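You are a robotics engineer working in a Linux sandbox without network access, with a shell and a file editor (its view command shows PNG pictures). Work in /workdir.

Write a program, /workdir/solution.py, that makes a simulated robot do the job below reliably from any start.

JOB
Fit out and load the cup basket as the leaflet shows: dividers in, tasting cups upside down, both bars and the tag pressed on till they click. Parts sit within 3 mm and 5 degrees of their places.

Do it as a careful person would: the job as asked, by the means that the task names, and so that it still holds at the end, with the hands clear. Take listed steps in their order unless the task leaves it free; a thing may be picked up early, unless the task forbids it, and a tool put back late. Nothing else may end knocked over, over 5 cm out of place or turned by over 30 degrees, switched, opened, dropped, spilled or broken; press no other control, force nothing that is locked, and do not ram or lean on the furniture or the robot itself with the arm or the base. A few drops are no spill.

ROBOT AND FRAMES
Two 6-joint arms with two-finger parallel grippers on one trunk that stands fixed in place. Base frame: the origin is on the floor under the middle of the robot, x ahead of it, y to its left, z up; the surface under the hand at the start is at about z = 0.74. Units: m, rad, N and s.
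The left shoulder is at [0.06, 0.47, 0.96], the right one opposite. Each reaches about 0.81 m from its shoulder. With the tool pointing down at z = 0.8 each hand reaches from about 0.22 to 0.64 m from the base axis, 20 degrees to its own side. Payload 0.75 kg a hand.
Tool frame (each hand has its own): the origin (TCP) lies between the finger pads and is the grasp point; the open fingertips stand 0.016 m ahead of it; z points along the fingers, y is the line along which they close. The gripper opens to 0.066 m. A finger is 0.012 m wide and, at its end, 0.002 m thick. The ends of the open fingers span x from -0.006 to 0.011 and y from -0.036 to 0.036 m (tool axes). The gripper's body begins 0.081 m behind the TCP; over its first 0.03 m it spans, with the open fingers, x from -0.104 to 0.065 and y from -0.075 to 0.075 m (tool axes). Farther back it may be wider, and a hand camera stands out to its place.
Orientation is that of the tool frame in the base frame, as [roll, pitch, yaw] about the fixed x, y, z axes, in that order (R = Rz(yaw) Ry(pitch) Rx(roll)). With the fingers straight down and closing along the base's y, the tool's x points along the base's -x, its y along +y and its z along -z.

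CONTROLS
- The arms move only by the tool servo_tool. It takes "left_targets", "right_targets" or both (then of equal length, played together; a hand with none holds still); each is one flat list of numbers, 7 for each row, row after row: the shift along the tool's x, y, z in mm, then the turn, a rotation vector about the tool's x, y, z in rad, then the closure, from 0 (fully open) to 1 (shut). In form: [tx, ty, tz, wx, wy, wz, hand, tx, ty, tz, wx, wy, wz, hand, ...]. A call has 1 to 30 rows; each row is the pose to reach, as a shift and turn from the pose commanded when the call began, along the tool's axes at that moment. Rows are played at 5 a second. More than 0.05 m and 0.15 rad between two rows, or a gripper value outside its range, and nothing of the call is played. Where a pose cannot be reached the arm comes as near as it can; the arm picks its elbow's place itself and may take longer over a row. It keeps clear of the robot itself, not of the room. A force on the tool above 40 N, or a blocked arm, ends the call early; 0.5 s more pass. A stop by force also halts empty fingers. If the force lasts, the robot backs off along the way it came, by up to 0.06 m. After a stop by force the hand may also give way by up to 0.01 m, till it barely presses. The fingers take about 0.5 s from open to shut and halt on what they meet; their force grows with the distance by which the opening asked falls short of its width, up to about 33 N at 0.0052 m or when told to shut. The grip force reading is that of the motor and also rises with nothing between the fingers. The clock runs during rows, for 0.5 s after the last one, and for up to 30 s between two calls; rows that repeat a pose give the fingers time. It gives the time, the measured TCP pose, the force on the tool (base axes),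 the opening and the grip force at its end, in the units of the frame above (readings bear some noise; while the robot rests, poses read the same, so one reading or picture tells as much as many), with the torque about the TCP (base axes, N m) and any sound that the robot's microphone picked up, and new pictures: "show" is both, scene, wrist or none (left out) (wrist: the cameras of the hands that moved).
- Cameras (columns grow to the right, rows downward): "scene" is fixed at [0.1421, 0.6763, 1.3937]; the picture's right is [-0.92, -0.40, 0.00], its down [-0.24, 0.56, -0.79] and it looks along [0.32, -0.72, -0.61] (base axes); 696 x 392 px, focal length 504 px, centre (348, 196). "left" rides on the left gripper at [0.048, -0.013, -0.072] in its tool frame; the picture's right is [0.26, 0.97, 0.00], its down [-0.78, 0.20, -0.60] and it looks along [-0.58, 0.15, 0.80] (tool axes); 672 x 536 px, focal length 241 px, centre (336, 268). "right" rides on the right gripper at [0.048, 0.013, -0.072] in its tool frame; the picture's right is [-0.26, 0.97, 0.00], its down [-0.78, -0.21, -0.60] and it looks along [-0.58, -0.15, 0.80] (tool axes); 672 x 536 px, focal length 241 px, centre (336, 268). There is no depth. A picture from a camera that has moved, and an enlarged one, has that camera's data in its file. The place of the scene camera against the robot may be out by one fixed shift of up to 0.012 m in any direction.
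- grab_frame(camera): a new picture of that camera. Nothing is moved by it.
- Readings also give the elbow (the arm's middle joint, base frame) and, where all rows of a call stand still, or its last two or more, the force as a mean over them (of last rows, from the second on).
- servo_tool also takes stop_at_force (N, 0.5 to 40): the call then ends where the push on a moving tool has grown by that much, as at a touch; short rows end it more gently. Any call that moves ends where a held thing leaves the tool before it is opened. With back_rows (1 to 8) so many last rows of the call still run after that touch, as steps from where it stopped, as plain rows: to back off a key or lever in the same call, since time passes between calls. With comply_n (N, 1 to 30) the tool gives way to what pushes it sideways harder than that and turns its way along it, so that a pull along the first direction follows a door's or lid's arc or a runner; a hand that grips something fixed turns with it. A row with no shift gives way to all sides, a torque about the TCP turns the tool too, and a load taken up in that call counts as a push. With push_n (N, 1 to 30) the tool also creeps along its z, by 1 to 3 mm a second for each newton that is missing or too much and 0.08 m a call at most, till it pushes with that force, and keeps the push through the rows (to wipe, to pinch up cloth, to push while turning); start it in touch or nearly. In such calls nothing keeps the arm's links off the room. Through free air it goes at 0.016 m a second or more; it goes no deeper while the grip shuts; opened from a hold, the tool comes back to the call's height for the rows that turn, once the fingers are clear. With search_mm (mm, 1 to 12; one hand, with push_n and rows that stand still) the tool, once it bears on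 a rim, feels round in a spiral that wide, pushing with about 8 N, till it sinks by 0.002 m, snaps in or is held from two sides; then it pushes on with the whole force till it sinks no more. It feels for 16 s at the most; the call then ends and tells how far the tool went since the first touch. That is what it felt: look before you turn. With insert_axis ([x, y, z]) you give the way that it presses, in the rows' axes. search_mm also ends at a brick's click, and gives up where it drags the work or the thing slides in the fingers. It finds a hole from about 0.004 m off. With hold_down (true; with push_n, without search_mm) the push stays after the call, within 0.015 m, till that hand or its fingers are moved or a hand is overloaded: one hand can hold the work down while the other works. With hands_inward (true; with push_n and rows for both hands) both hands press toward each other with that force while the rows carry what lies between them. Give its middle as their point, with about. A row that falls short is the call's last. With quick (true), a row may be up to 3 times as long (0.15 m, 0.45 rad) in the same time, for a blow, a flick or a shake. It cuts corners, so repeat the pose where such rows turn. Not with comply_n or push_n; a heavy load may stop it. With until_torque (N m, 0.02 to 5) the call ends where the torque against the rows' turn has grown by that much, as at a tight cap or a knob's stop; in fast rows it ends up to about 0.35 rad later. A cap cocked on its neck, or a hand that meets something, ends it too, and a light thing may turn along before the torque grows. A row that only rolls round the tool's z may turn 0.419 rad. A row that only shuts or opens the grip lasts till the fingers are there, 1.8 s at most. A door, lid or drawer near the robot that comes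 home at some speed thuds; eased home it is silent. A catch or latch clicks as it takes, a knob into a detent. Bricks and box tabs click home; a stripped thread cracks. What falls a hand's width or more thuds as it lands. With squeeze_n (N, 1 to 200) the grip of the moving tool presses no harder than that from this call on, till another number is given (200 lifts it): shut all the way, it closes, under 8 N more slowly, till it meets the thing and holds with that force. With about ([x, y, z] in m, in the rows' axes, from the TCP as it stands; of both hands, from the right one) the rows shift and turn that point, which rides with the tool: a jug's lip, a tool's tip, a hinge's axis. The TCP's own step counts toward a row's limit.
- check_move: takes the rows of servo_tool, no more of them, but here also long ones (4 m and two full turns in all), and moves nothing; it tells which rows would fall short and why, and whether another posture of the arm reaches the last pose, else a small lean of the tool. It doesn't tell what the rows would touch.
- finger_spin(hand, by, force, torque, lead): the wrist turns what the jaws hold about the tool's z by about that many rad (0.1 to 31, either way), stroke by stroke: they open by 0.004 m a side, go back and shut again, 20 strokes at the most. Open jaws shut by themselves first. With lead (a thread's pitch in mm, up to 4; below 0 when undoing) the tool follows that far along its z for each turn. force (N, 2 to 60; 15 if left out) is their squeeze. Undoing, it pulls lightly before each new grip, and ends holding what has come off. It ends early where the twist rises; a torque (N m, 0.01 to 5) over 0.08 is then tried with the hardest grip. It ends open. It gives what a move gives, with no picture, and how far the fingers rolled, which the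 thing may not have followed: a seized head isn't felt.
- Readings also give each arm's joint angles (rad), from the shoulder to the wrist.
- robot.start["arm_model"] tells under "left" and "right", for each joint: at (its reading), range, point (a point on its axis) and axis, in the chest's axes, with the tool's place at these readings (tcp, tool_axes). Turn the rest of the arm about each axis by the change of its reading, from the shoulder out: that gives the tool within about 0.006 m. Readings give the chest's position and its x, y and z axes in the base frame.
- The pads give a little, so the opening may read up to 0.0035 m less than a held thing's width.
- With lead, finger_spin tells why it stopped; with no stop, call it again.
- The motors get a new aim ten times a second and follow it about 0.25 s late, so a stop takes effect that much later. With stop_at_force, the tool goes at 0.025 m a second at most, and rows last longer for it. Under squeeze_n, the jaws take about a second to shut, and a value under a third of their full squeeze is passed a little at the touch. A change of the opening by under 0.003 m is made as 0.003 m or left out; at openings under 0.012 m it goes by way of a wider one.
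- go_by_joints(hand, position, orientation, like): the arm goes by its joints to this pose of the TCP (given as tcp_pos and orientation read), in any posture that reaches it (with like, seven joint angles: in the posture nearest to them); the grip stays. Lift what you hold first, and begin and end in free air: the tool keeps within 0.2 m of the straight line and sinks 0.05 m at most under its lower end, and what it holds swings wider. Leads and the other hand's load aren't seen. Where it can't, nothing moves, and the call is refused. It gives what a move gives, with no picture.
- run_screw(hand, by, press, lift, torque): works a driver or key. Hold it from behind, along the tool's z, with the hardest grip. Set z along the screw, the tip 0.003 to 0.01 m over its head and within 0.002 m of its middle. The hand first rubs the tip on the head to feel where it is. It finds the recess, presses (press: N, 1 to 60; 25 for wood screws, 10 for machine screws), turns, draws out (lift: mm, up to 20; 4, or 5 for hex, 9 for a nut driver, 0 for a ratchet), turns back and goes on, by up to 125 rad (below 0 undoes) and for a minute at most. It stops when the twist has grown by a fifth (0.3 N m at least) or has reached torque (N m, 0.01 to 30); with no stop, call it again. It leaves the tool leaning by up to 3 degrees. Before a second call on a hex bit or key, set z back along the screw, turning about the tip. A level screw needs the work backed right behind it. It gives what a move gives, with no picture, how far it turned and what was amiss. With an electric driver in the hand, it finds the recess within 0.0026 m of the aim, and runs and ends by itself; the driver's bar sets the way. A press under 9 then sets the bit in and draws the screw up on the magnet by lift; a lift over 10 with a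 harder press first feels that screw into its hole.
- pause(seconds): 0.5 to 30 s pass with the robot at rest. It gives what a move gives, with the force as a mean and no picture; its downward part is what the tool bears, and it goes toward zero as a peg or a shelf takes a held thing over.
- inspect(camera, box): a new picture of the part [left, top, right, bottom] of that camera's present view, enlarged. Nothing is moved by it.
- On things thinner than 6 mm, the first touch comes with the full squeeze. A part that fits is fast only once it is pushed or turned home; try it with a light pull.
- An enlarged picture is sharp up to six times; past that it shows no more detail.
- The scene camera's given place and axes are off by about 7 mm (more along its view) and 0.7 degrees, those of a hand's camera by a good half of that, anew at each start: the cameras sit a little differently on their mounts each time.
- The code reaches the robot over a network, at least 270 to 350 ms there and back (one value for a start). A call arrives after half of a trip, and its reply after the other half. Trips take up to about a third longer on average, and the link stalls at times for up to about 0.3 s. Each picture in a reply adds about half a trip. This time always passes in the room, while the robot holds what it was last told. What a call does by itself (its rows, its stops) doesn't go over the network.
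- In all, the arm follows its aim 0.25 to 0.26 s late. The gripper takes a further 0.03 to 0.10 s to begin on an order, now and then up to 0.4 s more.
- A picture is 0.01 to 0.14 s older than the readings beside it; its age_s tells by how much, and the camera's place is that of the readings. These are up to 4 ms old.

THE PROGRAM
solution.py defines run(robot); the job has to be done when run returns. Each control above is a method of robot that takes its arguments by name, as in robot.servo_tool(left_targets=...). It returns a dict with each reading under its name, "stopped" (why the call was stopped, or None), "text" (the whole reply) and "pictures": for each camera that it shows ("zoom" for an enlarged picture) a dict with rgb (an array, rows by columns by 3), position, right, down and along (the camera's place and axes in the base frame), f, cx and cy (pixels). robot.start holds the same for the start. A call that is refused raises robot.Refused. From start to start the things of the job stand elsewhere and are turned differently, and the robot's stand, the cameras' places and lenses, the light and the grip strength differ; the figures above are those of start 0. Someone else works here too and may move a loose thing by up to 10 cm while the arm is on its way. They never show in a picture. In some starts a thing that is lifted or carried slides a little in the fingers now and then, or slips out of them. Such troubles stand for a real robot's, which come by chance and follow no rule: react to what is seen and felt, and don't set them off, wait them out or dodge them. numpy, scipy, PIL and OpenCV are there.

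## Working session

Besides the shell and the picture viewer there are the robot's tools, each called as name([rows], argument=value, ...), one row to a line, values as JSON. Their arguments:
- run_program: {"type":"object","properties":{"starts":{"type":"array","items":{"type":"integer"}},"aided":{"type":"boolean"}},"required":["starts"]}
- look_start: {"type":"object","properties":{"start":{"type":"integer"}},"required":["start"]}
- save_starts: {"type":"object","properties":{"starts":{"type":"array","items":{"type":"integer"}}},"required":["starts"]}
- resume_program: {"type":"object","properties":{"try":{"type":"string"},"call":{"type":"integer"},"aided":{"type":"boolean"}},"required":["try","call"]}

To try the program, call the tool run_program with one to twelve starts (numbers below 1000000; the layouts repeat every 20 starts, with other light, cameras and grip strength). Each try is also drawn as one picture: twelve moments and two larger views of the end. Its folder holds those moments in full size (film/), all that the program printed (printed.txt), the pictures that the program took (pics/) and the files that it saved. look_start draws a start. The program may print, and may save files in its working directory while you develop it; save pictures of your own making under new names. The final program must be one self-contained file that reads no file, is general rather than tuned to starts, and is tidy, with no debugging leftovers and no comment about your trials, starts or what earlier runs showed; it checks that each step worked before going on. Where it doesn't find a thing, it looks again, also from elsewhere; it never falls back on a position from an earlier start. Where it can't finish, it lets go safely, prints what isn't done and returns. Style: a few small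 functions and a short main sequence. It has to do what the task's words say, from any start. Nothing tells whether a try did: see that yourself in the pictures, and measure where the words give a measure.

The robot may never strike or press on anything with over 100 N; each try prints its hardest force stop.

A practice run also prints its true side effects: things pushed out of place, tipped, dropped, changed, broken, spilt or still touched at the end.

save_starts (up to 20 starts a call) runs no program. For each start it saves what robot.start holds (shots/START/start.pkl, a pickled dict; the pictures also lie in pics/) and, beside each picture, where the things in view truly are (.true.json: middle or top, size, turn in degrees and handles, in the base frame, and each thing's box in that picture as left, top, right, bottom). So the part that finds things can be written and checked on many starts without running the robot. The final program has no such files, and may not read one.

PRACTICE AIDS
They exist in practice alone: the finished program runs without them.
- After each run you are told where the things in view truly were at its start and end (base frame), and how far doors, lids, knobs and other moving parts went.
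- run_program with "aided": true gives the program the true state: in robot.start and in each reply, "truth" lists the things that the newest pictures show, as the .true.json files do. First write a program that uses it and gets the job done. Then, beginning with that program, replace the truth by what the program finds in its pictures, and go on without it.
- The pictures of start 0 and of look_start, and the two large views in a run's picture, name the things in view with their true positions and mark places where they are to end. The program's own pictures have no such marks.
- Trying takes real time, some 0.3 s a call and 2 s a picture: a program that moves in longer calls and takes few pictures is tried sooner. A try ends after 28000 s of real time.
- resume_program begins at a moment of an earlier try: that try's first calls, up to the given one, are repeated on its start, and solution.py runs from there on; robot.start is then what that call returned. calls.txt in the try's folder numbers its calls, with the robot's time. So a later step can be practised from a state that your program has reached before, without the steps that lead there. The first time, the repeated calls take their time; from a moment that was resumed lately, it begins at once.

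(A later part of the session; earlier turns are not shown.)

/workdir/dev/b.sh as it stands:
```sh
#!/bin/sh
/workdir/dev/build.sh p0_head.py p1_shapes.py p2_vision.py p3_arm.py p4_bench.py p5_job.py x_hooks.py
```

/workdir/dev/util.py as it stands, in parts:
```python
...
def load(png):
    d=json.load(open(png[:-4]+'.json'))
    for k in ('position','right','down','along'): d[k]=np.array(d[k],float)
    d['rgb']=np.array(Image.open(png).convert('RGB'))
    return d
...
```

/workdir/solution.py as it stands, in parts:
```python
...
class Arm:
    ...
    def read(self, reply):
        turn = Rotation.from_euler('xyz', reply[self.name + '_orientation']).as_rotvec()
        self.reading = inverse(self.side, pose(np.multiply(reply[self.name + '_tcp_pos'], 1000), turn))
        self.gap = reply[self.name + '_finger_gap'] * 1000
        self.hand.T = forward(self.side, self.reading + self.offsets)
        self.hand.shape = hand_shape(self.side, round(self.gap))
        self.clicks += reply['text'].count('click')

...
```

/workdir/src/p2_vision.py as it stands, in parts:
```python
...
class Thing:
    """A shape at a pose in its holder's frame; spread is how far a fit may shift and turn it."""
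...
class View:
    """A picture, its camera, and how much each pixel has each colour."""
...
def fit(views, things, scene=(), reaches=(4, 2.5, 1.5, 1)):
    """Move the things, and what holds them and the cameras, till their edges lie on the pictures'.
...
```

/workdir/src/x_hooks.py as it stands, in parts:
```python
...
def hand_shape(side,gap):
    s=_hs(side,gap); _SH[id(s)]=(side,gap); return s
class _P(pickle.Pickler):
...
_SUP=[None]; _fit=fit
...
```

```bash
cd /workdir; cat src/p2_vision.py src/p3_arm.py
```

```text
# ---------------------------------------------------------------- seeing

class Thing:
    """A shape at a pose in its holder's frame; spread is how far a fit may shift and turn it."""

    def __init__(self, shape, T, spread=(0,) * 6, holder=None):
        self.shape, self.T, self.spread, self.holder = shape, T, spread, holder

    def world(self):
        return self.holder.world() @ self.T if self.holder else self.T

    def chain(self):
        return [self] + (self.holder.chain() if self.holder else [])


def colour_cast(picture):
    """How a camera tints grey, from a picture of the mostly grey room."""
    rgb = picture['rgb'].reshape(-1, 3).astype(np.float32)
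    logs = np.log(rgb[(rgb.min(1) > 60) & (rgb.max(1) < 245)] + 8)
    return np.median(logs - logs.mean(1, keepdims=True), 0)


class View:
    """A picture, its camera, and how much each pixel has each colour."""

    def __init__(self, picture, camera, cast):
        self.camera, self.f = camera, picture['f']
        self.centre = np.array([picture['cx'], picture['cy']]) - .5
        rgb = cv2.GaussianBlur(picture['rgb'].astype(np.float32), (0, 0), .8)
        self.image = np.sqrt(rgb / 255 + .01)
        self.clear = np.pad(np.ones(np.subtract(rgb.shape[:2], 8), np.uint8), 4)
        r, g, b = np.moveaxis(np.log(rgb + 8) - cast, 2, 0)
        grey = (r + g + b) / 3
        self.colours = {'blue': ramp(b - r, .25, .55), 'green': ramp(g - np.maximum(r, b), .12, .3),
                        'orange': ramp(r - g, .22, .42) * ramp(r - b, .5, .8), 'dark': ramp(grey, 5.1, 4.1),
                        'cream': ramp((r + g) / 2 - b, .02, .12) * ramp(abs(r - g), .25, .15) * ramp(grey, 3.8, 4.2),
                        'light': grey}

    def relative(self, thing):
        return inv(self.camera.world()) @ thing.world()

    def pixels(self, points):
        """Where points in the camera's frame show."""
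        return self.centre + self.f * points[..., :2] / np.maximum(points[..., 2:], 1)

    def blank(self, corners):
        """Rule out what lies behind a convex body, given in the camera's frame."""
        outline = cv2.convexHull(np.clip(self.pixels(corners), -2e4, 2e4).astype(np.int32))
        cv2.fillConvexPoly(self.clear, outline, 0)
        cv2.polylines(self.clear, [outline], True, 0, int(4 + self.f / 60))

    def shows(self, pixels):
        u, v = np.moveaxis(np.clip(pixels, 0, np.subtract(self.clear.shape[::-1], 1)).astype(int), -1, 0)
        return self.clear[v, u] > 0

    def sample(self, pixels, colour=None):
        image = self.colours[colour] if colour else self.image
        return cv2.remap(image, pixels.astype(np.float32), None, cv2.INTER_LINEAR, borderMode=cv2.BORDER_REPLICATE)


def visible_edges(view, thing, scene):
    """The indices of the thing's edge points that are in sight, and which of them are on its outline."""
    shape, C = thing.shape, view.relative(thing)
    outline, crease = shape.edges_from(inv(C)[:3, 3])
    i = np.flatnonzero((outline | crease) & view.shows(view.pixels(carry(C, shape.points))))
    for other in {thing, *scene}:
        D = inv(view.relative(other))
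        i = i[~other.shape.hides(carry(D @ C, shape.points[i]), D[:3, 3])]
    return i, outline[i]


def match_edges(view, thing, scene, reach):
    """Look across each visible edge point, by up to reach mm, for an edge in the picture."""
    shape, C = thing.shape, view.relative(thing)
    i, outline = visible_edges(view, thing, scene)
    points = carry(C, shape.points[i])
    at, zoom = view.pixels(points), view.f / points[:, 2]
    along = unit(view.pixels(points + shape.along[i] @ C[:3, :3].T) - at)
    across = along[:, ::-1] * (-1, 1)
    across *= np.sign(((view.pixels(points + shape.outward[i] @ C[:3, :3].T) - at) * across).sum(1) + 1e-9)[:, None]
    if not len(i):
        return i, at, across, zoom, np.zeros(0, bool)
    step = np.maximum(reach * zoom, 2)[:, None] / 12
    offsets, half = np.arange(-13, 14) * step, np.maximum(step, .8)

    def profile(shift, colour=None):
        line = at[:, None] + (offsets + shift)[..., None] * across[:, None]
        return sum(view.sample(line + k * along[:, None], colour) for k in (-1, 0, 1)) / 3

    contrast = norm(profile(half) - profile(-half), axis=2)
    merit = np.minimum(contrast, .1) * np.exp(-1.5 * (np.arange(-13, 14) / 12) ** 2)
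    if shape.colour:
        inner, outer = profile(-half - 1.5, shape.colour), profile(half + 1.5, shape.colour)
        merit *= ramp(np.where(outline[:, None], 1.2 * inner - outer, np.maximum(inner, outer)), .05, .5)
    before, here, after = contrast[:, :-2], contrast[:, 1:-1], contrast[:, 2:]
    merit = merit[:, 1:-1] * (here >= before) * (here > after) * (here > .015)
    peak = (np.arange(len(i)), merit.argmax(1))
    fine = (before - after)[peak] / (2 * np.minimum((before - 2 * here + after)[peak], -1e-9))
    found = merit[peak] > 0
    offset = np.where(found, peak[1] - 12 + fine, 0)[:, None] * step
    return i, at + offset * across, across, zoom, found


def fit(views, things, scene=(), reaches=(4, 2.5, 1.5, 1)):
    """Move the things, and what holds them and the cameras, till their edges lie on the pictures'.

    Gives for each thing the share of its visible edge points that ended on an edge, lengthwise or across.
    """
    links = [link for start in [view.camera for view in views] + list(things) for link in start.chain()]
    loose = [(link, link.T, np.array(link.spread)) for link in dict.fromkeys(links) if any(link.spread)]
    state = np.zeros(6 * len(loose))
    free = np.flatnonzero([spread for _, _, spread in loose])

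    def errors(state):
        for (link, T, spread), part in zip(loose, state.reshape(-1, 6)):
            link.T = T @ pose(*(part * spread).reshape(2, 3))
        return np.concatenate([((view.pixels(carry(view.relative(thing), thing.shape.points[i])) - at) * across).sum(1)
                               / (.3 + .2 * reach * zoom) for view, thing, i, at, across, zoom, _ in sights])

    for reach in reaches:
        sights = [(view, thing, *match_edges(view, thing, scene, reach)) for view in views for thing in things]
        trust = np.concatenate([sight[-1] * min(1, 150 / (1 + sight[-1].sum())) for sight in sights])
        for _ in range(3):
            error = errors(state)
            slopes = np.array([errors(state + 1e-4 * np.eye(len(state))[k]) - error for k in free]) / 1e-4
            weighted = slopes * trust / (1 + error ** 2)
            state[free] -= np.linalg.solve(weighted @ slopes.T + np.eye(len(free)), weighted @ error + state[free])
        good = (abs(errors(state)) < 1.2) & (trust > 0)
    group = np.concatenate([2 * things.index(thing) + (abs(thing.shape.along[i, 1]) > .9) for _, thing, i, *_ in sights])
    hits, counts = (np.bincount(group, weights, 2 * len(things)) for weights in (good, None))
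    return (hits / np.maximum(counts, 8)).reshape(-1, 2).min(1)


def rate(view, shape, places, width):
    """How well the shape's outline parts its colour from the rest at each of many places."""
    C, shape = inv(view.camera.world()) @ places, shape.key
    i = np.arange(0, len(shape.points), 1 + len(shape.points) // 400)
    scores = []
    for part in np.array_split(C, 1 + len(C) // 2000):
        outline = shape.edges_from(inv(part)[:, :3, 3], i)[0]
        inner, outer = (view.pixels((shape.points[i] + side * shape.outward[i]) @ part[:, :3, :3].transpose(0, 2, 1)
                                    + part[:, None, :3, 3]) for side in (-width, width))
        step = view.sample(inner, shape.colour) - view.sample(outer, shape.colour)
        scores.append((np.clip(step, -1, 1) * outline * view.shows(outer)).sum(1) / np.maximum(outline.sum(1), 1))
    return np.concatenate(scores)


def seek(views, shape, T, spread, widths):
    """The best-rated place near T, by drawing ever closer round the best of many random places."""
    random, mean, root = np.random.default_rng(0), np.zeros(6), np.diag(spread)
    for width in widths:
        twists = mean + random.normal(size=(1500, 6)) @ root
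        scores = sum(rate(view, shape, T @ poses(twists), width) for view in views)
        best = twists[np.argsort(scores)[-40:]]
        mean = best.mean(0)
        root = 1.2 * np.linalg.qr((best - mean) / len(best) ** .5, 'r')
    return T @ pose(mean[:3], mean[3:])


def scan(views, shape, middle, half, count=1):
    """Up to count places, best first, where the shape seems to stand on the table round the middle."""
    size = np.ptp(shape.points, axis=0)
    step = np.clip(size[1] / 20, 4, 8)
    xs, ys = (np.arange(m - h, m + h, step) for m, h in zip(middle, half))
    spots = box(xs, ys, [middle[2]]).reshape(len(xs), len(ys), 3)
    tinted = np.zeros(spots.shape[:2], bool)
    for view, side in itertools.product(views, (-.2, .2)):
        at = view.pixels(carry(inv(view.camera.world()), spots + size * (side, 0, .5)))
        tinted |= view.shows(at) & (view.sample(at, shape.colour) > .4)
    yaws = [0] if shape is CUP else np.arange(-np.pi / 2, np.pi / 2, 3 * step / size[1])
    if not tinted.any():
        return []
    places = poses(np.array([(*spot, 0, 0, yaw) for spot in spots[tinted] for yaw in yaws]))
    scores = sum(rate(view, shape, places, step) for view in views)
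    found = []
    while len(found) < count and scores.max() > .15:
        found.append(seek(views, shape, places[scores.argmax()], (step, step, 0, 0, 0, 3 * step / size[1]), (step, 3, 2)))
        scores[shape.distances(carry(inv(found[-1]), places[:, :3, 3])).min(1) < 15] = 0
    return found



# ---------------------------------------------------------------- arms

UPPER_ARM, FOREARM, WRIST, ELBOW_OFFSET, REACH = 305.85, 300., 199.8, .196, 598
TOOL_AXES = pose(turn=(0, np.pi / 2, 0))
LEVERS = np.array([650, 650, 400, 200, 200, 120])


def shoulder(side):
    return np.array([60, 470 * side, 960.])


def forward(side, q):
    """The tool's pose for waist, shoulder, elbow, forearm roll, wrist pitch and wrist roll."""
    return (pose(shoulder(side), (0, 0, q[0])) @ pose(turn=(0, q[1] + ELBOW_OFFSET, 0))
            @ pose((0, 0, UPPER_ARM), (0, q[2] - ELBOW_OFFSET - np.pi / 2, 0)) @ pose((FOREARM, 0, 0), (q[3], 0, 0))
            @ pose(turn=(0, q[4], 0)) @ pose((WRIST, 0, 0), (q[5], 0, 0)) @ TOOL_AXES)


def wrist_from_shoulder(side, T):
    return T[:3, 3] - WRIST * T[:3, 2] - shoulder(side)


def inverse(side, T, reach=UPPER_ARM + FOREARM - .01):
    """The joints for a pose or, where it is out of reach, for the nearest one with the same axes."""
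    w = wrist_from_shoulder(side, T)
    bend = np.arccos((min(norm(w), reach) ** 2 - UPPER_ARM ** 2 - FOREARM ** 2) / (2 * UPPER_ARM * FOREARM))
    lean = np.arctan2(norm(w[:2]), w[2]) - np.arctan2(FOREARM * np.sin(bend), UPPER_ARM + FOREARM * np.cos(bend))
    waist = np.arctan2(w[1], w[0])
    M = inv(flat(yaw=waist) @ pose(turn=(0, lean + bend - np.pi / 2, 0))) @ T @ TOOL_AXES.T
    return np.array([waist, lean - ELBOW_OFFSET, bend + ELBOW_OFFSET, np.arctan2(M[1, 0], -M[2, 0]),
                     np.arccos(M[0, 0]), np.arctan2(M[0, 1], M[0, 2])])


def tool_pose(point, azimuth, tilt):
    """Fingers down, leaning by tilt toward the azimuth (degrees), with the camera trailing."""
    return flat(*point, rad(azimuth)) @ pose(turn=(0, np.pi - rad(tilt), 0))


def between(A, B, step):
    """Poses on the straight way from A to B, at most step mm apart."""
    swing, shift = heading(B) - heading(A), (B - A)[:3, 3]
    turn = twist(inv(flat(yaw=swing) @ A) @ B)[3:]
    count = int(max(norm(shift), 250 * (abs(swing) + norm(turn))) / step) + 1
    return [flat(*A[:3, 3] + shift * k, swing * k) @ pose(-A[:3, 3]) @ A @ pose(turn=turn * k)
            for k in np.arange(1, count + 1) / count]


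class Arm:
    """One arm, its hand and its camera. Poses are true ones: the joints' offsets are allowed for."""

    def __init__(self, robot, name):
        self.robot, self.name, self.side = robot, name, 1 if name == 'left' else -1
        self.lens, self.cast = robot.start['pictures'][name], colour_cast(robot.start['pictures'][name])
        axes = Rotation.from_euler('xyz', (-36.65, 0, 90 - 14.85 * self.side), degrees=True)
        self.mount = pose((48.4, -12.8 * self.side, -72.6), axes.as_rotvec())
        self.hand, self.rest = Thing(None, np.eye(4)), tool_pose((300, 380 * self.side, 1030), -20 * self.side, 5)
        self.offsets, self.opening, self.command, self.clicks = np.zeros(6), 66, None, 0
        self.read(robot.start)

    def read(self, reply):
        turn = Rotation.from_euler('xyz', reply[self.name + '_orientation']).as_rotvec()
        self.reading = inverse(self.side, pose(np.multiply(reply[self.name + '_tcp_pos'], 1000), turn))
        self.gap = reply[self.name + '_finger_gap'] * 1000
        self.hand.T = forward(self.side, self.reading + self.offsets)
        self.hand.shape = hand_shape(self.side, round(self.gap))
        self.clicks += reply['text'].count('click')

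    def slack(self, q):
        """Gravity and friction make a joint rest anywhere in a band: its middle and half width."""
        out = norm(wrist_from_shoulder(self.side, forward(self.side, q))[:2])
        return np.array([0, -.043 * out, -11, 0, -1, 0]) / 1000, np.array([5, 6 + .016 * out, 9, 4, 3, 5]) / 1000

    def joints(self, T):
        """What the joints read when the tool is truly at T."""
        return inverse(self.side, T, REACH) - self.offsets

    def swing(self, T):
        """Go by the joints; after this the robot's commanded pose is known."""
        self.command = self.joints(T) + self.slack(self.joints(T))[0]
        T = forward(self.side, self.command)
        self.read(self.robot.go_by_joints(hand=self.name, position=(T[:3, 3] / 1000).tolist(),
                                          orientation=Rotation.from_matrix(T[:3, :3]).as_euler('xyz').tolist()))

    def play(self, commands, **options):
        """Play joint commands as rows."""
        path = [forward(self.side, q) for q in [self.command, *commands]]
        rows = [row for A, B in zip(path, path[1:]) for row in between(A, B, 35)]
        for first in range(0, len(rows), 30):
            origin, part = inv(forward(self.side, self.command)), rows[first:first + 30]
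            targets = [float(value) for T in part for value in (*twist(origin @ T), 1 - self.opening / 66)]
            reply = self.robot.servo_tool(**{self.name + '_targets': targets}, **options)
            self.read(reply)
            self.command = self.reading if reply['stopped'] else inverse(self.side, part[-1])
            if reply['stopped']:
                raise Trouble(reply['stopped'])

    def move(self, *goals, step=28, **options):
        """Go through the goals on straight lines, leading each joint by its slack."""
        joints = [self.joints(T) for A, B in zip([self.hand.T, *goals], goals) for T in between(A, B, step)]
        commands, lead = [], 0
        for before, q in zip([self.reading, *joints], joints):
            (middle, half), lead = self.slack(q), np.clip(lead + (q - before) * LEVERS, -1, 1)
            commands.append(q + middle + lead * half)
        self.play(commands + [commands[-1]] * 2 + [q + middle], **options)

    def off(self, T):
        """How far the tool is from T; its height counts less, a turn as at the end of a bar."""
        return max(norm((self.hand.T - T)[:3, 3] * (1, 1, .6)), 110 * norm(twist(inv(self.hand.T) @ T)[3:]))

    def settle(self, T, within=1., tries=4):
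        """Nudge the joints till the tool is at T."""
        goal, extra = self.joints(T), np.zeros((3, 6))
        middle, half = self.slack(goal)
        for _ in range(tries):
            if self.off(T) < within:
                break
            short = goal - self.reading
            way = (np.sign(short) * (abs(short) * LEVERS > .4)).astype(int)
            self.play([goal + middle + way * half + extra[way, range(6)]] * 3 + [goal + middle])
            extra[way, range(6)] += abs(way) * np.clip(goal - self.reading, -.25 * half, .25 * half)

    def grip(self, opening, **options):
        self.opening = opening
        self.play([self.command] * 5, **options)

    def travel(self, T, height, back=np.inf):
        """Go to T by way of the given height, first drawing back to x = back."""
        here, there = (flat(z=max(0, height - P[2, 3])) @ P for P in (self.hand.T, T))
        self.move(here, flat(x=min(0, back - here[0, 3])) @ here, there, T)

    def aim(self, point, azimuth, tilt, distance):
        """Go to where the camera sees a point just past the fingertips; the azimuth is toward the other arm."""
        camera = tool_pose(point, -azimuth * self.side, tilt) @ pose(np.multiply((.14, 0, -.99), distance))
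        self.move(camera @ pose(-self.mount[:3, 3]))

    def look(self, points=None, margin=0):
        """A view of everything, or enlarged round the given points."""
        camera = Thing(None, self.hand.T @ self.mount)
        if points is None:
            picture = self.robot.grab_frame(camera=self.name)['pictures'][self.name]
        else:
            corners = box(*zip(points.min(0) - margin, points.max(0) + margin))
            size, seen = np.array(self.lens['rgb'].shape[1::-1]), carry(inv(camera.T), corners)
            seen = np.clip(size / 2 + self.lens['f'] * seen[:, :2] / np.maximum(seen[:, 2:], 10), 0, size)
            half = size / 2 * np.clip((np.ptp(seen, axis=0) / size).max(), .25, .98)
            middle = np.clip((seen.min(0) + seen.max(0)) / 2, half, size - half)
            window = np.r_[middle - half, middle + half].round().astype(int).tolist()
            picture = self.robot.inspect(camera=self.name, box=window)['pictures']['zoom']
        view = View(picture, camera, self.cast)
        for s in (-1, 1):
            view.blank(carry(inv(self.mount), finger(s, 85) + (0, s * self.gap / 2, 0)))
        return view

    def find_fingers(self):
        """Set the camera's mount by where the open fingertips show, against one background after another."""
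        for azimuth in (0, 45, 90):
            self.aim((480, 150 * self.side, 740), azimuth, 0, 280)
            camera, picture = Thing(None, self.mount, (2.5, 2.5, 5, .004, .004, .004)), self.robot.grab_frame(camera=self.name)
            views = [View(p, camera, self.cast) for p in (self.lens, picture['pictures'][self.name])]
            camera.T = inv(seek(views, FINGERTIPS, np.eye(4), (4, 4, 6, 0, 0, 0), (3, 2, 1))) @ camera.T
            if fit(views, [Thing(FINGERTIPS, np.eye(4))], (), (2, 1, .5))[0] > .35:
                self.mount = camera.T
                return
        raise Trouble(f'the {self.name} fingertips are not seen')
```

```bash
cd /workdir; cat src/p4_bench.py src/p5_job.py
```

```text
# ---------------------------------------------------------------- the bench

def around(T, half, top):
    """The corners of a box that stands round a pose."""
    return carry(T, box((-half[0], half[0]), (-half[1], half[1]), (0, top)))


def sight_basket(view, middle, half):
    """The basket's pose as one view from an uncalibrated arm shows it, or None."""
    for T in scan([view], BASKET, middle, half, 2):
        T = seek([view], BASKET, T, (10, 10, 12, .06, .06, .08), (8, 6, 5, 4, 3, 3, 2, 2))
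        basket = Thing(BASKET, T, (5, 5, 5, .03, .03, .03))
        if fit([view], [basket], (), (4, 3, 2, 2, 1.5, 1, 1, .7))[0] > .5:
            return basket.T


def reconcile(arms, sightings):
    """Set the joints' offsets so that all sightings show one basket, flat on the table; gives its pose."""
    spread = np.r_[rad([2, .3, .3, 4, 2, 3]), .5, .5, .7, rad([.3] * 3)]

    def errors(state):
        for arm, part in zip(arms, state[4:].reshape(2, 12) * spread):
            arm.offsets, arm.skew = part[:6], pose(part[6:9], part[9:])
        misses = [twist(inv(flat(*state[:4])) @ forward(arm.side, q + arm.offsets) @ arm.skew @ seen)
                  for arm, q, seen in sightings]
        return np.r_[np.ravel(np.divide(misses, (.7, .7, .7, .002, .002, .002))), (state[2] - 740) / 5, state[4:]]

    state = least_squares(errors, np.r_[550, 0, 740, np.zeros(25)], loss='soft_l1', f_scale=2).x
    errors(state)
    return flat(*state[:4])


def calibrate(arms):
    """Look at the basket from several sides with each hand, and learn where the hands truly are."""
    sightings, basket = [], None
    for arm in arms:
        arm.find_fingers()
        count = 0
        for azimuth, tilt, distance in ((40, 25, 380), (65, 35, 330), (90, 28, 250), (5, 30, 250), (45, 10, 300),
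                                        (75, 15, 380), (20, 20, 350)):
            middle = (560, 60, 740) if basket is None else basket[:3, 3]
            arm.aim(middle, azimuth, tilt, distance)
            view = arm.look(around(basket, (150, 170), 70) if count else None)
            T = sight_basket(view, middle, (80, 80) if count else (200, 250))
            if T is not None:
                sightings.append((arm, arm.reading, inv(arm.hand.T) @ T))
                basket, count = reconcile(arms, sightings), count + 1
                arm.hand.T = forward(arm.side, arm.reading + arm.offsets)
            if count == 4:
                break
        else:
            raise Trouble('the basket is not found')
        arm.move(arm.rest)
    for arm in arms:
        arm.mount = arm.skew @ arm.mount
    return basket


# ---------------------------------------------------------------- the parts

def grips(width, points, azimuths=(90,), tilts=(10, 16, 22, 27, 32, 37, 42), rolls=(0,)):
    """Ways to pinch a part with the fingertips: what each costs, the width held and the tool's pose on the part."""
    return [((tilt / 22) ** 2 + norm(point[:2]) / 30 + abs(roll) / 3, width,
             pose(point, (0, rad(roll), 0)) @ tool_pose((0, 0, 0), azimuth, tilt) @ pose((-3.8, 0, -14)))
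            for point, azimuth, tilt, roll in itertools.product(points, azimuths, tilts, rolls)]


def turns(count):
    return [flat(yaw=2 * np.pi * k / count) for k in range(count)]


# depth: how far a part sinks from where it first meets anything; rough: grips that only serve to bring it nearer
Kind = collections.namedtuple('Kind', 'name shape grips depth clicks turns squeeze rough', defaults=(False, turns(2), 200, []))
LONG_DIVIDER = Kind('long divider', LONG, grips(4, [(0, -y, 27) for y in (0, 12, 52, 66)]), 38)
SHORT_DIVIDER = Kind('short divider', SHORT, grips(4, [(0, -y, 27) for y in (20, 30, 42)]), 42)
TASTING_CUP = Kind('cup', CUP, grips(50, [(0, 0, 49)]), 42, False, turns(24), 18, grips(50, [(0, 0, 47)], tilts=(48, 55)))
HOLDING_BAR = Kind('bar', BAR, grips(18, [(0, -y, 7) for y in (0, 20, 36, 55, 72, 86)]), 11, True,
                   rough=grips(18, [(0, -y, 12) for y in (40, 90)], tilts=(20, 32), rolls=(-26, -15, 15, 26)))
NAME_TAG = Kind('tag', TAG, grips(15, [(0, 0, 21.5)]) + grips(32, [(0, 0, 22.5)], [0]), 16, True,
                rough=grips(15, [(0, 0, 20)], tilts=(0,)))
BASKET_WALL = Kind('basket', BASKET, grips(4, [(-74, y, 28) for y in (-85, -60, 60, 85)], (-90, 90)), 0, turns=turns(1))
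Plan = collections.namedtuple('Plan', 'cost arm width grip start end')

STEPS = ([(LONG_DIVIDER, flat(z=4))] + [(SHORT_DIVIDER, flat(0, y, 4, np.pi / 2)) for y in (36, -36)]
         + [(TASTING_CUP, flat(x, y, 4)) for y in (-72, 0, 72) for x in (-36, 36)]
         + [(HOLDING_BAR, flat(x, 0, 67)) for x in (-36, 36)] + [(NAME_TAG, flat(-96, 0, 17.2))])


def refind(views, thing, scene):
    """Fit a thing that stands about where it was; gives whether it is there."""
    T = seek(views, thing.shape, thing.T, (5, max(5, thing.shape.points[:, 1].max() / 10), 0, 0, 0, .04 * (thing.shape is not CUP)), (3, 2, 2, 1.5, 1.5))
    thing.T, thing.spread = T, (2, 2, .5, 0, 0, .02 * (thing.shape is not CUP))
    support = fit(views, [thing], scene, (3, 2, 1.5))[0]
    thing.T, thing.spread = flat(*thing.T[:2, 3], T[2, 3], heading(thing.T)), (0,) * 6
    return support > .25


def align(views, basket, part, scene):
    """Fit the basket and a part in or over it, in the frame of the first view; gives whether both are there."""
    basket.spread, part.spread, views[1].camera.spread = (3, 3, 1.5, .005, .005, .02), (0,) * 6, (2, 2, 2, .006, .006, .006)
    fit(views, [basket], scene, (5, 4, 3, 2))
    round_ = part.shape is CUP
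    spread = (3, 4, 3, .1, .03, 0) if round_ else (1, 4, 3, .08, .02, .02)
    part.T = inv(part.holder.world()) @ seek(views, part.shape, part.world(), spread, (3, 2, 1.5))
    part.spread = np.divide(spread, 2)
    support = fit(views, [basket, part], scene, (3, 2, 1.5, 1, .8))
    part.spread = (0,) * 6
    return min(support) > .25


class Bench:
    """The arms and what is known of the things on the table."""

    def __init__(self, robot):
        self.arms, self.loose, self.fitted = [Arm(robot, 'left'), Arm(robot, 'right')], [], []
        self.basket = self.table = self.edge = None

    def scene(self):
        return [self.basket, *self.loose, *self.fitted]

    def other(self, arm):
        return self.arms[arm is self.arms[0]]

    def park(self, arm):
        if arm.off(arm.rest) > 20:
            arm.travel(arm.rest, self.table + 160)

    def survey(self):
        """Find the basket, the table's front edge and all loose things."""
        views, (x, y, z) = [], self.basket.T[:3, 3]
        for arm in self.arms:
            self.park(self.other(arm))
            for dx, dy, *way in ((-60, 290, 90, 0, 380), (-170, 140, 0, 0, 380), (-175, 0, 90, 12, 260)):
                arm.aim((x + dx, y + dy * arm.side, z), *way)
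                views.append(arm.look())
        middle, half, self.loose = (480, y, z), (300, 480), []
        refind(views, self.basket, ())
        for shape, count in ((CUP, 6), (BAR, 2), (TAG, 1), (RACK, 1)):
            found = scan(views, shape, *((middle, half) if shape is not RACK else ((x - 175, y, z), (130, 170))), count + 2)
            found.sort(key=lambda T: -sum(rate(view, shape, T[None], 2.5)[0] for view in views))
            self.loose += [Thing(shape, T) for T in found[:count]]
        rack = self.loose[-1].T
        for shape, dx in ((SHORT, -34), (SHORT, 34), (LONG, 0)):
            self.loose.append(Thing(shape, rack @ flat(dx, 0, 2)))
        for thing in self.loose:
            refind(views, thing, self.scene())
        line = rack[:3, 3] - np.outer(np.arange(55, 200, 4), (1, 0, 0))
        at = [view.pixels(carry(inv(view.camera.T), line)) for view in views]
        drops = sum(np.diff(view.sample(p[None], 'light')[0]) * view.shows(p)[1:] * view.shows(p)[:-1] for view, p in zip(views, at))
        self.edge = line[drops.argmin(), 0]

    def room(self, points, but=()):
        """How far the points keep from all things but the given ones."""
        near = points[points[:, 2] < self.table + 110]
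        return min([20] + [thing.shape.distances(carry(inv(thing.world()), near)).min(initial=20)
                           for thing in self.scene() if thing not in but and norm(near - thing.world()[:3, 3], axis=1).min(initial=999) < 160])

    def strain(self, arm, T, opening, but=()):
        """How awkward a pose is for the hand; infinite where it is out of reach or has no room."""
        span = max(norm(wrist_from_shoulder(arm.side, flat(z=z) @ T)) for z in (0, 40))
        if span > REACH:
            return np.inf
        q, points = inverse(arm.side, T), carry(T, hand_shape(arm.side, opening).points)
        if q[2] > 2.6 or q[4] < .3 or abs(q[3]) > 1.5 or abs(q[5]) > 2.2:
            return np.inf
        room = min(self.room(points, but), 3 * (points[:, 2].min() - self.table))
        return np.inf if room < 2.5 else 1.5 * ramp(span, 560, REACH) + 4 * ramp(room, 7, 2.5) + abs(q[5]) / 4

    def plan(self, kind, part, start, end, rough=()):
        """The easiest way to take a part from one pose to another; its cost is infinite if there is none."""
        best = Plan(np.inf, *[None] * 5)
        for (cost, width, grip), arm in itertools.product([*kind.grips, *rough], self.arms):
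            chosen = []
            for T, play in ((start, 16), (end, 8)):
                if cost < best.cost:
                    strains = [self.strain(arm, T @ turn @ grip, width + play, [part]) for turn in kind.turns]
                    cost, chosen = cost + min(strains), chosen + [kind.turns[np.argmin(strains)]]
            if cost < best.cost:
                best = Plan(cost, arm, width, grip, *chosen)
        return best

    def halfway(self, kind, part, place):
        """A free spot on the table to which a part can be taken and from which it can be fitted."""
        spots = [flat(*(a + b) / 2, self.table, yaw) for a, b in itertools.combinations_with_replacement(self.stands, 2)
                 for yaw in ([0] if kind is TASTING_CUP else rad([-45, 0, 45, 90]))]
        spots = [T for T in spots if self.room(carry(T, part.shape.points[::3]), [part]) > 18]
        spots.sort(key=lambda T: norm((T - part.T)[:3, 3]) + norm((T - place)[:3, 3]))
        for T in spots:
            if self.plan(kind, part, T, place).cost < 9 and self.plan(kind, part, part.T, T, kind.rough).cost < np.inf:
                return T
        raise Trouble(f'the {kind.name} is out of reach')

    def free_shift(self, things, shifts):
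        """The first of the shifts by which the things can slide without meeting others."""
        points = np.vstack([carry(thing.world(), thing.shape.points[::3]) for thing in things])
        return next((s for s in shifts if all(self.room(points + k * s, things) > 7 for k in (1, .7, .4))), np.zeros(3))

    def take(self, kind, part, plan):
        """Grip a part, having seen from close by just where it is."""
        arm = plan.arm
        self.park(self.other(arm))
        arm.opening = 66
        arm.travel(flat(z=80) @ part.T @ plan.start @ plan.grip, self.table + 150)
        if not refind([arm.look(carry(part.T, part.shape.points), 25)], part, self.scene()):
            raise Trouble(f'the {kind.name} is no longer where it was')
        T, arm.opening = part.T @ plan.start @ plan.grip, plan.width + 16
        arm.move(flat(z=30) @ T, T, step=12)
        arm.settle(T, 2)
        arm.grip(0, squeeze_n=kind.squeeze)
        if abs(arm.gap - plan.width + 1.5) > 3:
            raise Trouble(f'the {kind.name} is not gripped')

    def let_go(self, arm):
        arm.grip(min(66, arm.gap + 10))
        arm.move(flat(z=25) @ arm.hand.T, flat(z=70) @ arm.hand.T, step=14)

    def drag(self, kind, handle, things, shifts):
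        """Slide things along the table by one of them."""
        shift, plan = self.free_shift(things, shifts), self.plan(kind, handle, handle.T, handle.T)
        if norm(shift) > 8 and plan.arm:
            self.take(kind, handle, plan)
            plan.arm.move(flat(*shift) @ plan.arm.hand.T, step=8)
            self.let_go(plan.arm)
            for thing in things:
                thing.T = flat(*shift) @ thing.T

    def draw_in(self):
        """Bring the basket within easy reach, first making room by easing the rack toward the table's edge."""
        (x, y), rack = self.basket.T[:2, 3], self.loose[-4:]
        if x > 535:
            shifts = [s for s in box(range(-45, 1, 5), range(-30, 31, 10), [0])
                      if norm(s) < 46 and rack[0].T[0, 3] + s[0] > self.edge + 32]
            shifts.sort(key=lambda s: max(0, rack[0].T[0, 3] + s[0] - 350) + .3 * norm(s))
            self.drag(LONG_DIVIDER, rack[-1], rack, shifts)
            shifts = sorted(box(range(-100, 1, 5), range(-40, 41, 10), [0]),
                            key=lambda s: max(0, x + s[0] - 515) + .6 * max(0, abs(y + s[1] - 45) - 10) + .2 * norm(s))
            self.drag(BASKET_WALL, self.basket, [self.basket], shifts)
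            self.survey()

    def lift(self, kind, part, plan, end):
        """Pick a part up and hold it just over a pose."""
        self.take(kind, part, plan)
        self.loose.remove(part)
        part.T, part.holder = inv(plan.grip), plan.arm.hand
        hover = flat(z=kind.depth + 12) @ end @ plan.end @ plan.grip
        plan.arm.travel(hover, self.table + 95 + plan.grip[2, 3], self.basket.T[0, 3])

    def watch(self, arm, part):
        """See with both hands how a part lies to the basket."""
        watcher, basket = self.other(arm), self.basket
        if watcher.off(watcher.rest) < 20:
            watcher.aim(carry(basket.T, (-15, 0, 45)), 65, 35, 380)
        views = [a.look(around(basket.T, (105, 125), 95)) for a in (arm, watcher)]
        if not align(views, basket, part, [*self.scene(), part, arm.hand]):
            raise Trouble('the part is not seen at the basket')

    def level(self):
        self.basket.T = flat(*self.basket.T[:2, 3], self.table, heading(self.basket.T))

    def lower(self, kind, part, arm, place):
        """Line the held part up with its place and sink it in."""
        for _ in range(4):
            self.watch(arm, part)
            goal = self.basket.T @ place @ inv(part.T)
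            self.level()
            arm.move(flat(z=kind.depth + 5) @ goal, step=8)
            arm.settle(flat(z=kind.depth + 5) @ goal)
            try:
                arm.move(flat(z=2) @ goal, step=8, stop_at_force=12)
            except Trouble:
                if (arm.hand.T - goal)[2, 3] > 5 + 4 * kind.clicks:
                    arm.move(flat(z=kind.depth + 12) @ goal, step=10)
                    continue
            if kind is TASTING_CUP:
                arm.settle(flat(z=2) @ goal)
            if kind.clicks:
                try:
                    arm.move(flat(z=-14) @ goal, step=4, stop_at_force=30)
                except Trouble:
                    pass
                arm.move(goal, step=4)
            return
        raise Trouble(f'the {kind.name} jams')

    def fit_part(self, kind, place):
        part = max((thing for thing in self.loose if thing.shape is kind.shape), key=lambda t: norm(t.T[:3, 3] - shoulder(1)) - t.T[1, 3])
        plan = self.plan(kind, part, part.T, self.basket.T @ place)
        if not plan.arm:
            spot = self.halfway(kind, part, self.basket.T @ place)
            plan = self.plan(kind, part, part.T, spot, kind.rough)
            self.lift(kind, part, plan, spot)
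            plan.arm.move(flat(z=1) @ spot @ plan.end @ plan.grip, step=10)
            self.let_go(plan.arm)
            part.T, part.holder = spot @ plan.end, None
            self.loose.append(part)
            plan = self.plan(kind, part, part.T, self.basket.T @ place)
        place = place @ plan.end
        self.lift(kind, part, plan, self.basket.T @ place @ inv(plan.end))
        self.lower(kind, part, plan.arm, place)
        self.let_go(plan.arm)
        part.T, part.holder = place, self.basket
        self.watch(plan.arm, part)
        self.level()
        self.fitted.append(part)
        print('   placed', kind.name, (part.T - place)[:3, 3].round(1), np.degrees(twist(inv(place) @ part.T)[3:]).round(1))


def run(robot):
    bench = Bench(robot)
    for arm in bench.arms:
        arm.swing(arm.rest)
    bench.basket = Thing(BASKET, calibrate(bench.arms))
    bench.table = bench.basket.T[2, 3]
    bench.survey()
    bench.stands = [thing.T[:2, 3] for thing in bench.scene()[:-3]]
    try:
        bench.draw_in()
        for kind, place in STEPS:
            bench.fit_part(kind, place)
    except Trouble as trouble:
        print('Not done:', trouble)
        return
    for arm in bench.arms:
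        bench.park(arm)
```

```bash
cd /workdir; cat src/x_hooks.py dev/core.py; ls dev runs
```

```text
# ================= development hooks (not part of the final program)
import pickle,time,io,sys,traceback
np.set_printoptions(suppress=True,linewidth=200,precision=1)
_G=globals(); _N=[0]; _CALL=[0]; _PIC=[None]
_SH={id(v):k for k,v in list(_G.items()) if isinstance(v,Shape)}
_hs=hand_shape
def hand_shape(side,gap):
    s=_hs(side,gap); _SH[id(s)]=(side,gap); return s
class _P(pickle.Pickler):
    def persistent_id(self,o):
        if isinstance(o,Shape): return ('S',_SH[id(o)])
        if isinstance(o,View): return ('V',o.src,o.camera,o.cast,np.packbits(o.clear))
_vi=View.__init__
def _vinit(self,picture,camera,cast): _vi(self,picture,camera,cast); self.src,self.cast=_PIC[0],cast
View.__init__=_vinit
def _ov(v,things,scene):
    im=(255*((v.image**2-.01).clip(0,1))**.8).astype(np.uint8)
    for t,c in zip(things[::-1],((255,0,0),(255,255,0),(0,255,0))):
        i,o=visible_edges(v,t,scene); p=np.floor(v.pixels(carry(v.relative(t),t.shape.points[i]))+.5).astype(int); im[p[:,1],p[:,0]]=c
    return im
_SUP=[None]; _fit=fit
def fit(*a,**k): _SUP[0]=_fit(*a,**k); return _SUP[0]
def _log(*a): print(f'[{_CALL[0]}]',*a)
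def _wrapv(name):
    f=_G[name]
    def g(views,*a,**k):
        things=[x for x in a if isinstance(x,Thing)]; T0=[t.T for t in things]
        if len(views)<3:
            with open(f'v{_CALL[0]:03d}_{name}.pkl','wb') as fh: _P(fh).dump((views,a,k))
        r=f(views,*a,**k)
        if len(views)<3:
            cv2.imwrite(f'v{_CALL[0]:03d}_{name}.jpg',np.hstack([_ov(v,things,a[len(things)]) for v in views])[...,::-1],[1,92])
            _log(name,r,np.round(_SUP[0]*100).astype(int),*[twist(inv(A)@t.T)*[1,1,1,57.3,57.3,57.3] for A,t in zip(T0,things)])
        return r
    _G[name]=g
for _n in('refind','align'): _wrapv(_n)
class _R:
    def __init__(s,r): s.r=r; s.start=r.start; s.Refused=r.Refused
    def __getattr__(s,n):
        def f(**k):
            _CALL[0]+=1; r=getattr(s.r,n)(**k)
            if n in('grab_frame','inspect'): _PIC[0]=_CALL[0]
            else:
                h='left' if 'left_targets' in k or k.get('hand')=='left' else 'right'
                t=' | '.join(l for l in r['text'].split('\n') if any(w in l.lower() for w in('sound','click','thud','hear','microph')))
                open('log.txt','a').write(f"{_CALL[0]} {n} {h} {[(a,b) for a,b in k.items() if 'targets' not in a]} rows {len(k.get(h+'_targets',[]))//7} tcp {np.multiply(r[h+'_tcp_pos'],1000)} F {r[h+'_ft_force']} gap {r[h+'_finger_gap']} {r[h+'_gripper_force']} stopped {r['stopped']} {t}\n")
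                if r['stopped'] or t: _log('stop:',str(r['stopped'])[:70],t[:100],r[h+'_ft_force']); open('texts.txt','a').write(f"--- {_CALL[0]}\n{r['text']}\n")
            return r
        return f
def _wrapm(name,desc):
    f=getattr(Bench,name)
    def g(self,*a,**k):
        try: return f(self,*a,**k)
        finally: _log(name,desc(self,*a,**k))
    setattr(Bench,name,g)
_wrapm('take',lambda b,kind,part,p:f"{kind.name} {part.T[:2,3]} {p.arm.name} tilt {np.degrees(np.arccos(-p.grip[2,2])):.0f} g {p.grip[1,3]:.0f} w {p.width} gap {p.arm.gap:.1f}")
_wrapm('survey',lambda b:f"B {b.basket.T[:3,3]} edge {b.edge} "+' '.join(f"{_SH[id(t.shape)]}{t.T[:2,3].round().astype(int)}" for t in b.loose))
_run=run
def run(robot):
    t0=time.process_time()
    try: _run(_R(robot))
    finally: print('cpu',round(time.process_time()-t0))
import sys; sys.path.insert(0,'/workdir/dev')
import os
for f in('p0_head','p1_shapes','p2_vision','p3_arm','p4_bench','p5_job'):
    if os.path.exists(f'/workdir/src/{f}.py'): exec(compile(open(f'/workdir/src/{f}.py').read(),f'/workdir/src/{f}.py','exec'))
import util
from util import load,pickle,glob
import time
np.set_printoptions(suppress=True,linewidth=220,precision=2)
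def overlay(v,things,scene=(),col=(255,0,0)):
    im=(255*((v.image**2-.01).clip(0,1))**.8).astype(np.uint8)
    for t in things:
        i,o=visible_edges(v,t,scene)
        for u,w in np.floor(v.pixels(carry(v.relative(t),t.shape.points[i]))+.5).astype(int): im[w,u]=col
    return im
def small(im,k=.66): return cv2.resize(im,None,fx=k,fy=k,interpolation=cv2.INTER_AREA)
def show(ims,cols=2,path='/workdir/tmp/a.png'): util.sheet(ims,cols,path)
def survey_views(L):
    d=glob.glob(f'/workdir/runs/01[56]_start{20+L}')[0]
    B,V,LOG=pickle.load(open(d+'/survey.pkl','rb'))
    fs=[f for f in sorted(glob.glob(d+'/pics/*.png')) if '/000_' not in f][-6:]; out=[]
    for f,r in zip(fs,V):
        v=View(load(f),Thing(None,r['T']),r['cast']); v.clear=np.unpackbits(r['clear'])[:v.clear.size].reshape(v.clear.shape); out.append(v)
    return out,B
dev:
an1.py
an2.py
an3.py
an4.py
an5.py
an6.py
an7.py
b.sh
boot.py
boot2.py
build.sh
cal11.py
core.py
det.py
det2.py
det3.py
fing.py
fing2.py
kin.py
lay.py
lib0.py
mb2.py
mb3.py
mb4.py
mbasket.py
met.py
met2.py
met3.py
met4.py
met5.py
mr1.py
mr2.py
mr3.py
mr4.py
mt.py
plan1.py
t1.py
util.py

runs:
001_start0
003_start0
004_start4
005_start4
006_start4
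007_start4
008_start4
009_start4
010_start0
010_start10
010_start15
010_start24
011_start1
011_start10
011_start12
011_start15
011_start3
012_start10
013_start10
014_start15
014_start2
015_start20
015_start21
015_start22
015_start23
015_start24
015_start25
015_start26
015_start27
015_start28
015_start29
016_start30
016_start31
016_start32
016_start33
016_start34
016_start35
016_start36
016_start37
016_start38
016_start39
017_start12
018_start12
```

```bash
cd /workdir; python - <<'E'
import re
p='src/p2_vision.py'; s=open(p).read()
s=s.replace("""    return (hits / np.maximum(counts, 8)).reshape(-1, 2).min(1)
""","""    fit.split = (hits / np.maximum(counts, 8)).reshape(-1, 2), counts.reshape(-1, 2)
    return hits.reshape(-1, 2).sum(1) / np.maximum(counts.reshape(-1, 2).sum(1), 20)
""")
open(p,'w').write(s)
p='src/x_hooks.py'; s=open(p).read()
s=s.replace("def fit(*a,**k): _SUP[0]=_fit(*a,**k); return _SUP[0]","def fit(*a,**k): _SUP[0]=_fit(*a,**k); return _SUP[0]\n")
s=s.replace("np.round(_SUP[0]*100).astype(int),","np.round(_SUP[0]*100).astype(int),np.round(fit.split[0][-1]*100).astype(int),")
open(p,'w').write(s)
E
dev/b.sh; cat dev/build.sh; ls -la solution.py
```

```text
#!/bin/sh
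cd /workdir/src && cat "$@" > /workdir/solution.py && python3 -c "import ast;ast.parse(open('/workdir/solution.py').read())"
-rw-r--r-- 1 agent agent 47922 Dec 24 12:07 solution.py
```

run_program(starts=[12])

```text
start 12: the program crashed; ended at 143 s after 40 calls; force stops 0; side effects: none; picture: runs/019_start12/film.png
truly, at the start (base frame, m): 
truly, at the end (base frame, m): 
[37] survey B [511.   19.4 743.5] edge 244.09538686287823 CUP[ 469 -172] CUP[348 182] CUP[ 350 -161] CUP[470 194] CUP[ 544 -166] CUP[555 208] BAR[481 292] BAR[ 435 -258] TAG[265 207] RACK[336  24] SHORT[307  21] SHORT[375  26] LONG[341  23]
[40] take long divider [341.4  23.3] left tilt 22 g -2 w 4 gap 65.9
cpu 63
Traceback (most recent call last):
  File "solution.py", line 949, in run
    try: _run(_R(robot))
         ~~~~^^^^^^^^^^^
  File "solution.py", line 880, in run
    bench.fit_part(kind, place)
    ~~~~~~~~~~~~~~^^^^^^^^^^^^^
  File "solution.py", line 859, in fit_part
    self.lift(kind, part, plan, self.basket.T @ place @ inv(plan.end))
    ~~~~~~~~~^^^^^^^^^^^^^^^^^^^^^^^^^^^^^^^^^^^^^^^^^^^^^^^^^^^^^^^^^
  File "solution.py", line 803, in lift
    self.take(kind, part, plan)
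    ~~~~~~~~~^^^^^^^^^^^^^^^^^^
  File "solution.py", line 941, in g
    try: return f(self,*a,**k)
                ~^^^^^^^^^^^^^
  File "solution.py", line 765, in take
    if not refind([arm.look(carry(part.T, part.shape.points), 25)], part, self.scene()):
           ~~~~~~^^^^^^^^^^^^^^^^^^^^^^^^^^^^^^^^^^^^^^^^^^^^^^^^^^^^^^^^^^^^^^^^^^^^^^
  File "solution.py", line 917, in g
    with open(f'v{_CALL[0]:03d}_{name}.pkl','wb') as fh: _P(fh).dump((views,a,k))
                                                         ~~~~~~~~~~~^^^^^^^^^^^^^
_pickle.PicklingError: Can't pickle <class '<run_path>.Thing'>: import of module '<run_path>' failed
```

```bash
cd /workdir; python - <<'E'
p='src/x_hooks.py'; s=open(p).read()
s=s.replace("class _P(pickle.Pickler):\n","import argparse\nclass _P(pickle.Pickler):\n    def reducer_override(self,o):\n        return (argparse.Namespace,(),o.__dict__) if isinstance(o,Thing) else NotImplemented\n")
open(p,'w').write(s)
open('dev/core.py','a').write('''
def picfile(d,n):
    return sorted(glob.glob(f'{d}/pics/{n:03d}_*.png'))
def undump(path):
    d=os.path.dirname(path)
    class U(pickle.Unpickler):
        def find_class(s,m,n):
            if n=='Namespace': return lambda: Thing(None,None)
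            return super().find_class(m,n)
        def persistent_load(s,p):
            if p[0]=='S': return globals()[p[1]] if isinstance(p[1],str) else hand_shape(*p[1])
            _,src,cam,cast,clear=p
            v=View(load(picof(d,src)),cam,cast); v.clear=np.unpackbits(clear)[:v.clear.size].reshape(v.clear.shape); v.src=src; return v
    return U(open(path,'rb')).load()
''')
E
dev/b.sh; ls runs/019_start12/pics | head -40; head -45 runs/019_start12/calls.txt | cut -c1-150
```

```text
000_left.json
000_left.png
000_right.json
000_right.png
000_scene.json
000_scene.png
005_left.json
005_left.png
007_left.json
007_left.png
010_zoom.json
010_zoom.png
012_zoom.json
012_zoom.png
015_zoom.json
015_zoom.png
019_right.json
019_right.png
022_right.json
022_right.png
025_zoom.json
025_zoom.png
027_zoom.json
027_zoom.png
031_zoom.json
031_zoom.png
035_left.json
035_left.png
038_left.json
038_left.png
041_left.json
041_left.png
045_right.json
045_right.png
048_right.json
048_right.png
051_right.json
051_right.png
055_zoom.json
055_zoom.png
1 2.1 s go_by_joints
2 3.9 s go_by_joints
3 7.6 s servo_tool
4 8.0 s grab_frame
5 12.1 s servo_tool
6 12.5 s grab_frame
7 17.4 s servo_tool
8 17.8 s inspect
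9 21.6 s servo_tool
10 22.0 s inspect
11 27.7 s servo_tool
12 28.1 s inspect
13 34.1 s servo_tool
14 37.9 s servo_tool
15 38.4 s grab_frame
16 42.5 s servo_tool
17 42.9 s grab_frame
18 48.2 s servo_tool
19 48.5 s inspect
20 52.9 s servo_tool
21 53.3 s inspect
22 59.7 s servo_tool
23 60.0 s inspect
24 67.1 s servo_tool
25 71.2 s servo_tool
26 71.7 s grab_frame
27 76.5 s servo_tool
28 76.8 s grab_frame
29 81.7 s servo_tool
30 82.1 s grab_frame
31 87.1 s servo_tool
32 91.2 s servo_tool
33 91.6 s grab_frame
34 96.3 s servo_tool
35 96.7 s grab_frame
36 101.6 s servo_tool
37 102.0 s grab_frame
38 137.3 s servo_tool
39 142.3 s servo_tool
40 142.8 s inspect
```

run_program(starts=[12])

```text
start 12: the program ran to its end; ended at 341 s after 126 calls; force stops 0; side effects: none; picture: runs/020_start12/film.png
truly, at the start (base frame, m): 
truly, at the end (base frame, m): 
[37] survey B [511.3  19.  743.7] edge 243.67126279735317 CUP[ 470 -173] CUP[348 182] CUP[ 351 -161] CUP[470 195] CUP[ 546 -167] CUP[554 210] BAR[481 292] BAR[ 438 -258] TAG[265 209] RACK[336  24] SHORT[308  21] SHORT[375  27] LONG[341  24]
[40] refind True [89] [80 92] [ 0.9 -0.5  0.   0.   0.  -0. ]
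[42] take long divider [342.2  23.6] left tilt 22 g -2 w 4 gap 3.0
[46] align True [83 74] [36 89] [ 1.6 -0.3 -1.  -0.   0.1 -0.1] [-1.1  5.8 -5.4  2.3  0.1 -1.4]
[52] stop: stopped in row 7 (left hand): the force on the tool changed by as much  [2.2, -1.4, 3.1]
[55] align True [83 60] [24 73] [-0.2 -0.6 -0.3  0.   0.1 -0. ] [-0.9  1.9 -6.4 -1.6 -0.3 -3.1]
[65] align True [80 44] [19 53] [ 0.3  0.6 -0.3  0.   0.   0.2] [-1.1 -1.9 13.4 -3.9 -2.6  3.1]
   placed long divider [ 1.1  1.9 13.4] [-3.9 -2.6  3.1]
[68] refind True [93] [80 97] [ 0.9 -0.8  0.   0.   0.  -0.1]
[74] take short divider [375.7  25.8] left tilt 16 g -20 w 4 gap 3.0
[78] align True [81 87] [74 94] [-0.1  3.2 -0.3  0.3  0.   0. ] [-0.5 -3.1 -8.3 -1.1 -1.1  0.3]
[88] align True [64 30] [25 32] [-0.5 -1.2 -0.3  0.   0.   0.1] [-2.  -1.7 -1.9 -0.8 -0.8  0.7]
   placed short divider [-1.7  2.  -1.9] [-0.8 -0.8  0.7]
[91] refind True [92] [ 75 100] [ 3.1  2.6  0.   0.   0.  -0.4]
[94] take short divider [310.6  23.8] right tilt 22 g -22 w 4 gap 3.0
[98] align True [70 83] [67 93] [-0.2 -4.5 -0.9 -0.   0.  -0. ] [ 1.8 -0.8  2.5  0.2  1.3 -0.7]
[104] stop: stopped in row 6 (right hand): the force on the tool changed by as muc  [3.4, 4.2, 2.6]
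[107] align True [68 90] [79 97] [-0.7  0.1  0.  -0.   0.  -0. ] [-0.6 -1.8  0.8 -1.6 -0.5 -0.8]
[117] align True [64 38] [31 40] [0.1 1.1 0.4 0.  0.  0. ] [ 1.7  2.1 -0.4  3.5 -0.4  1.3]
   placed short divider [ 2.1 -1.7 -0.4] [ 3.5 -0.4  1.3]
[120] refind True [94] [92 98] [-0.1 -2.   0.   0.   0.   0. ]
[126] take cup [ 545.8 -169. ] right tilt 10 g 1 w 50 gap 0.0
Not done: the cup is not gripped
cpu 80
```

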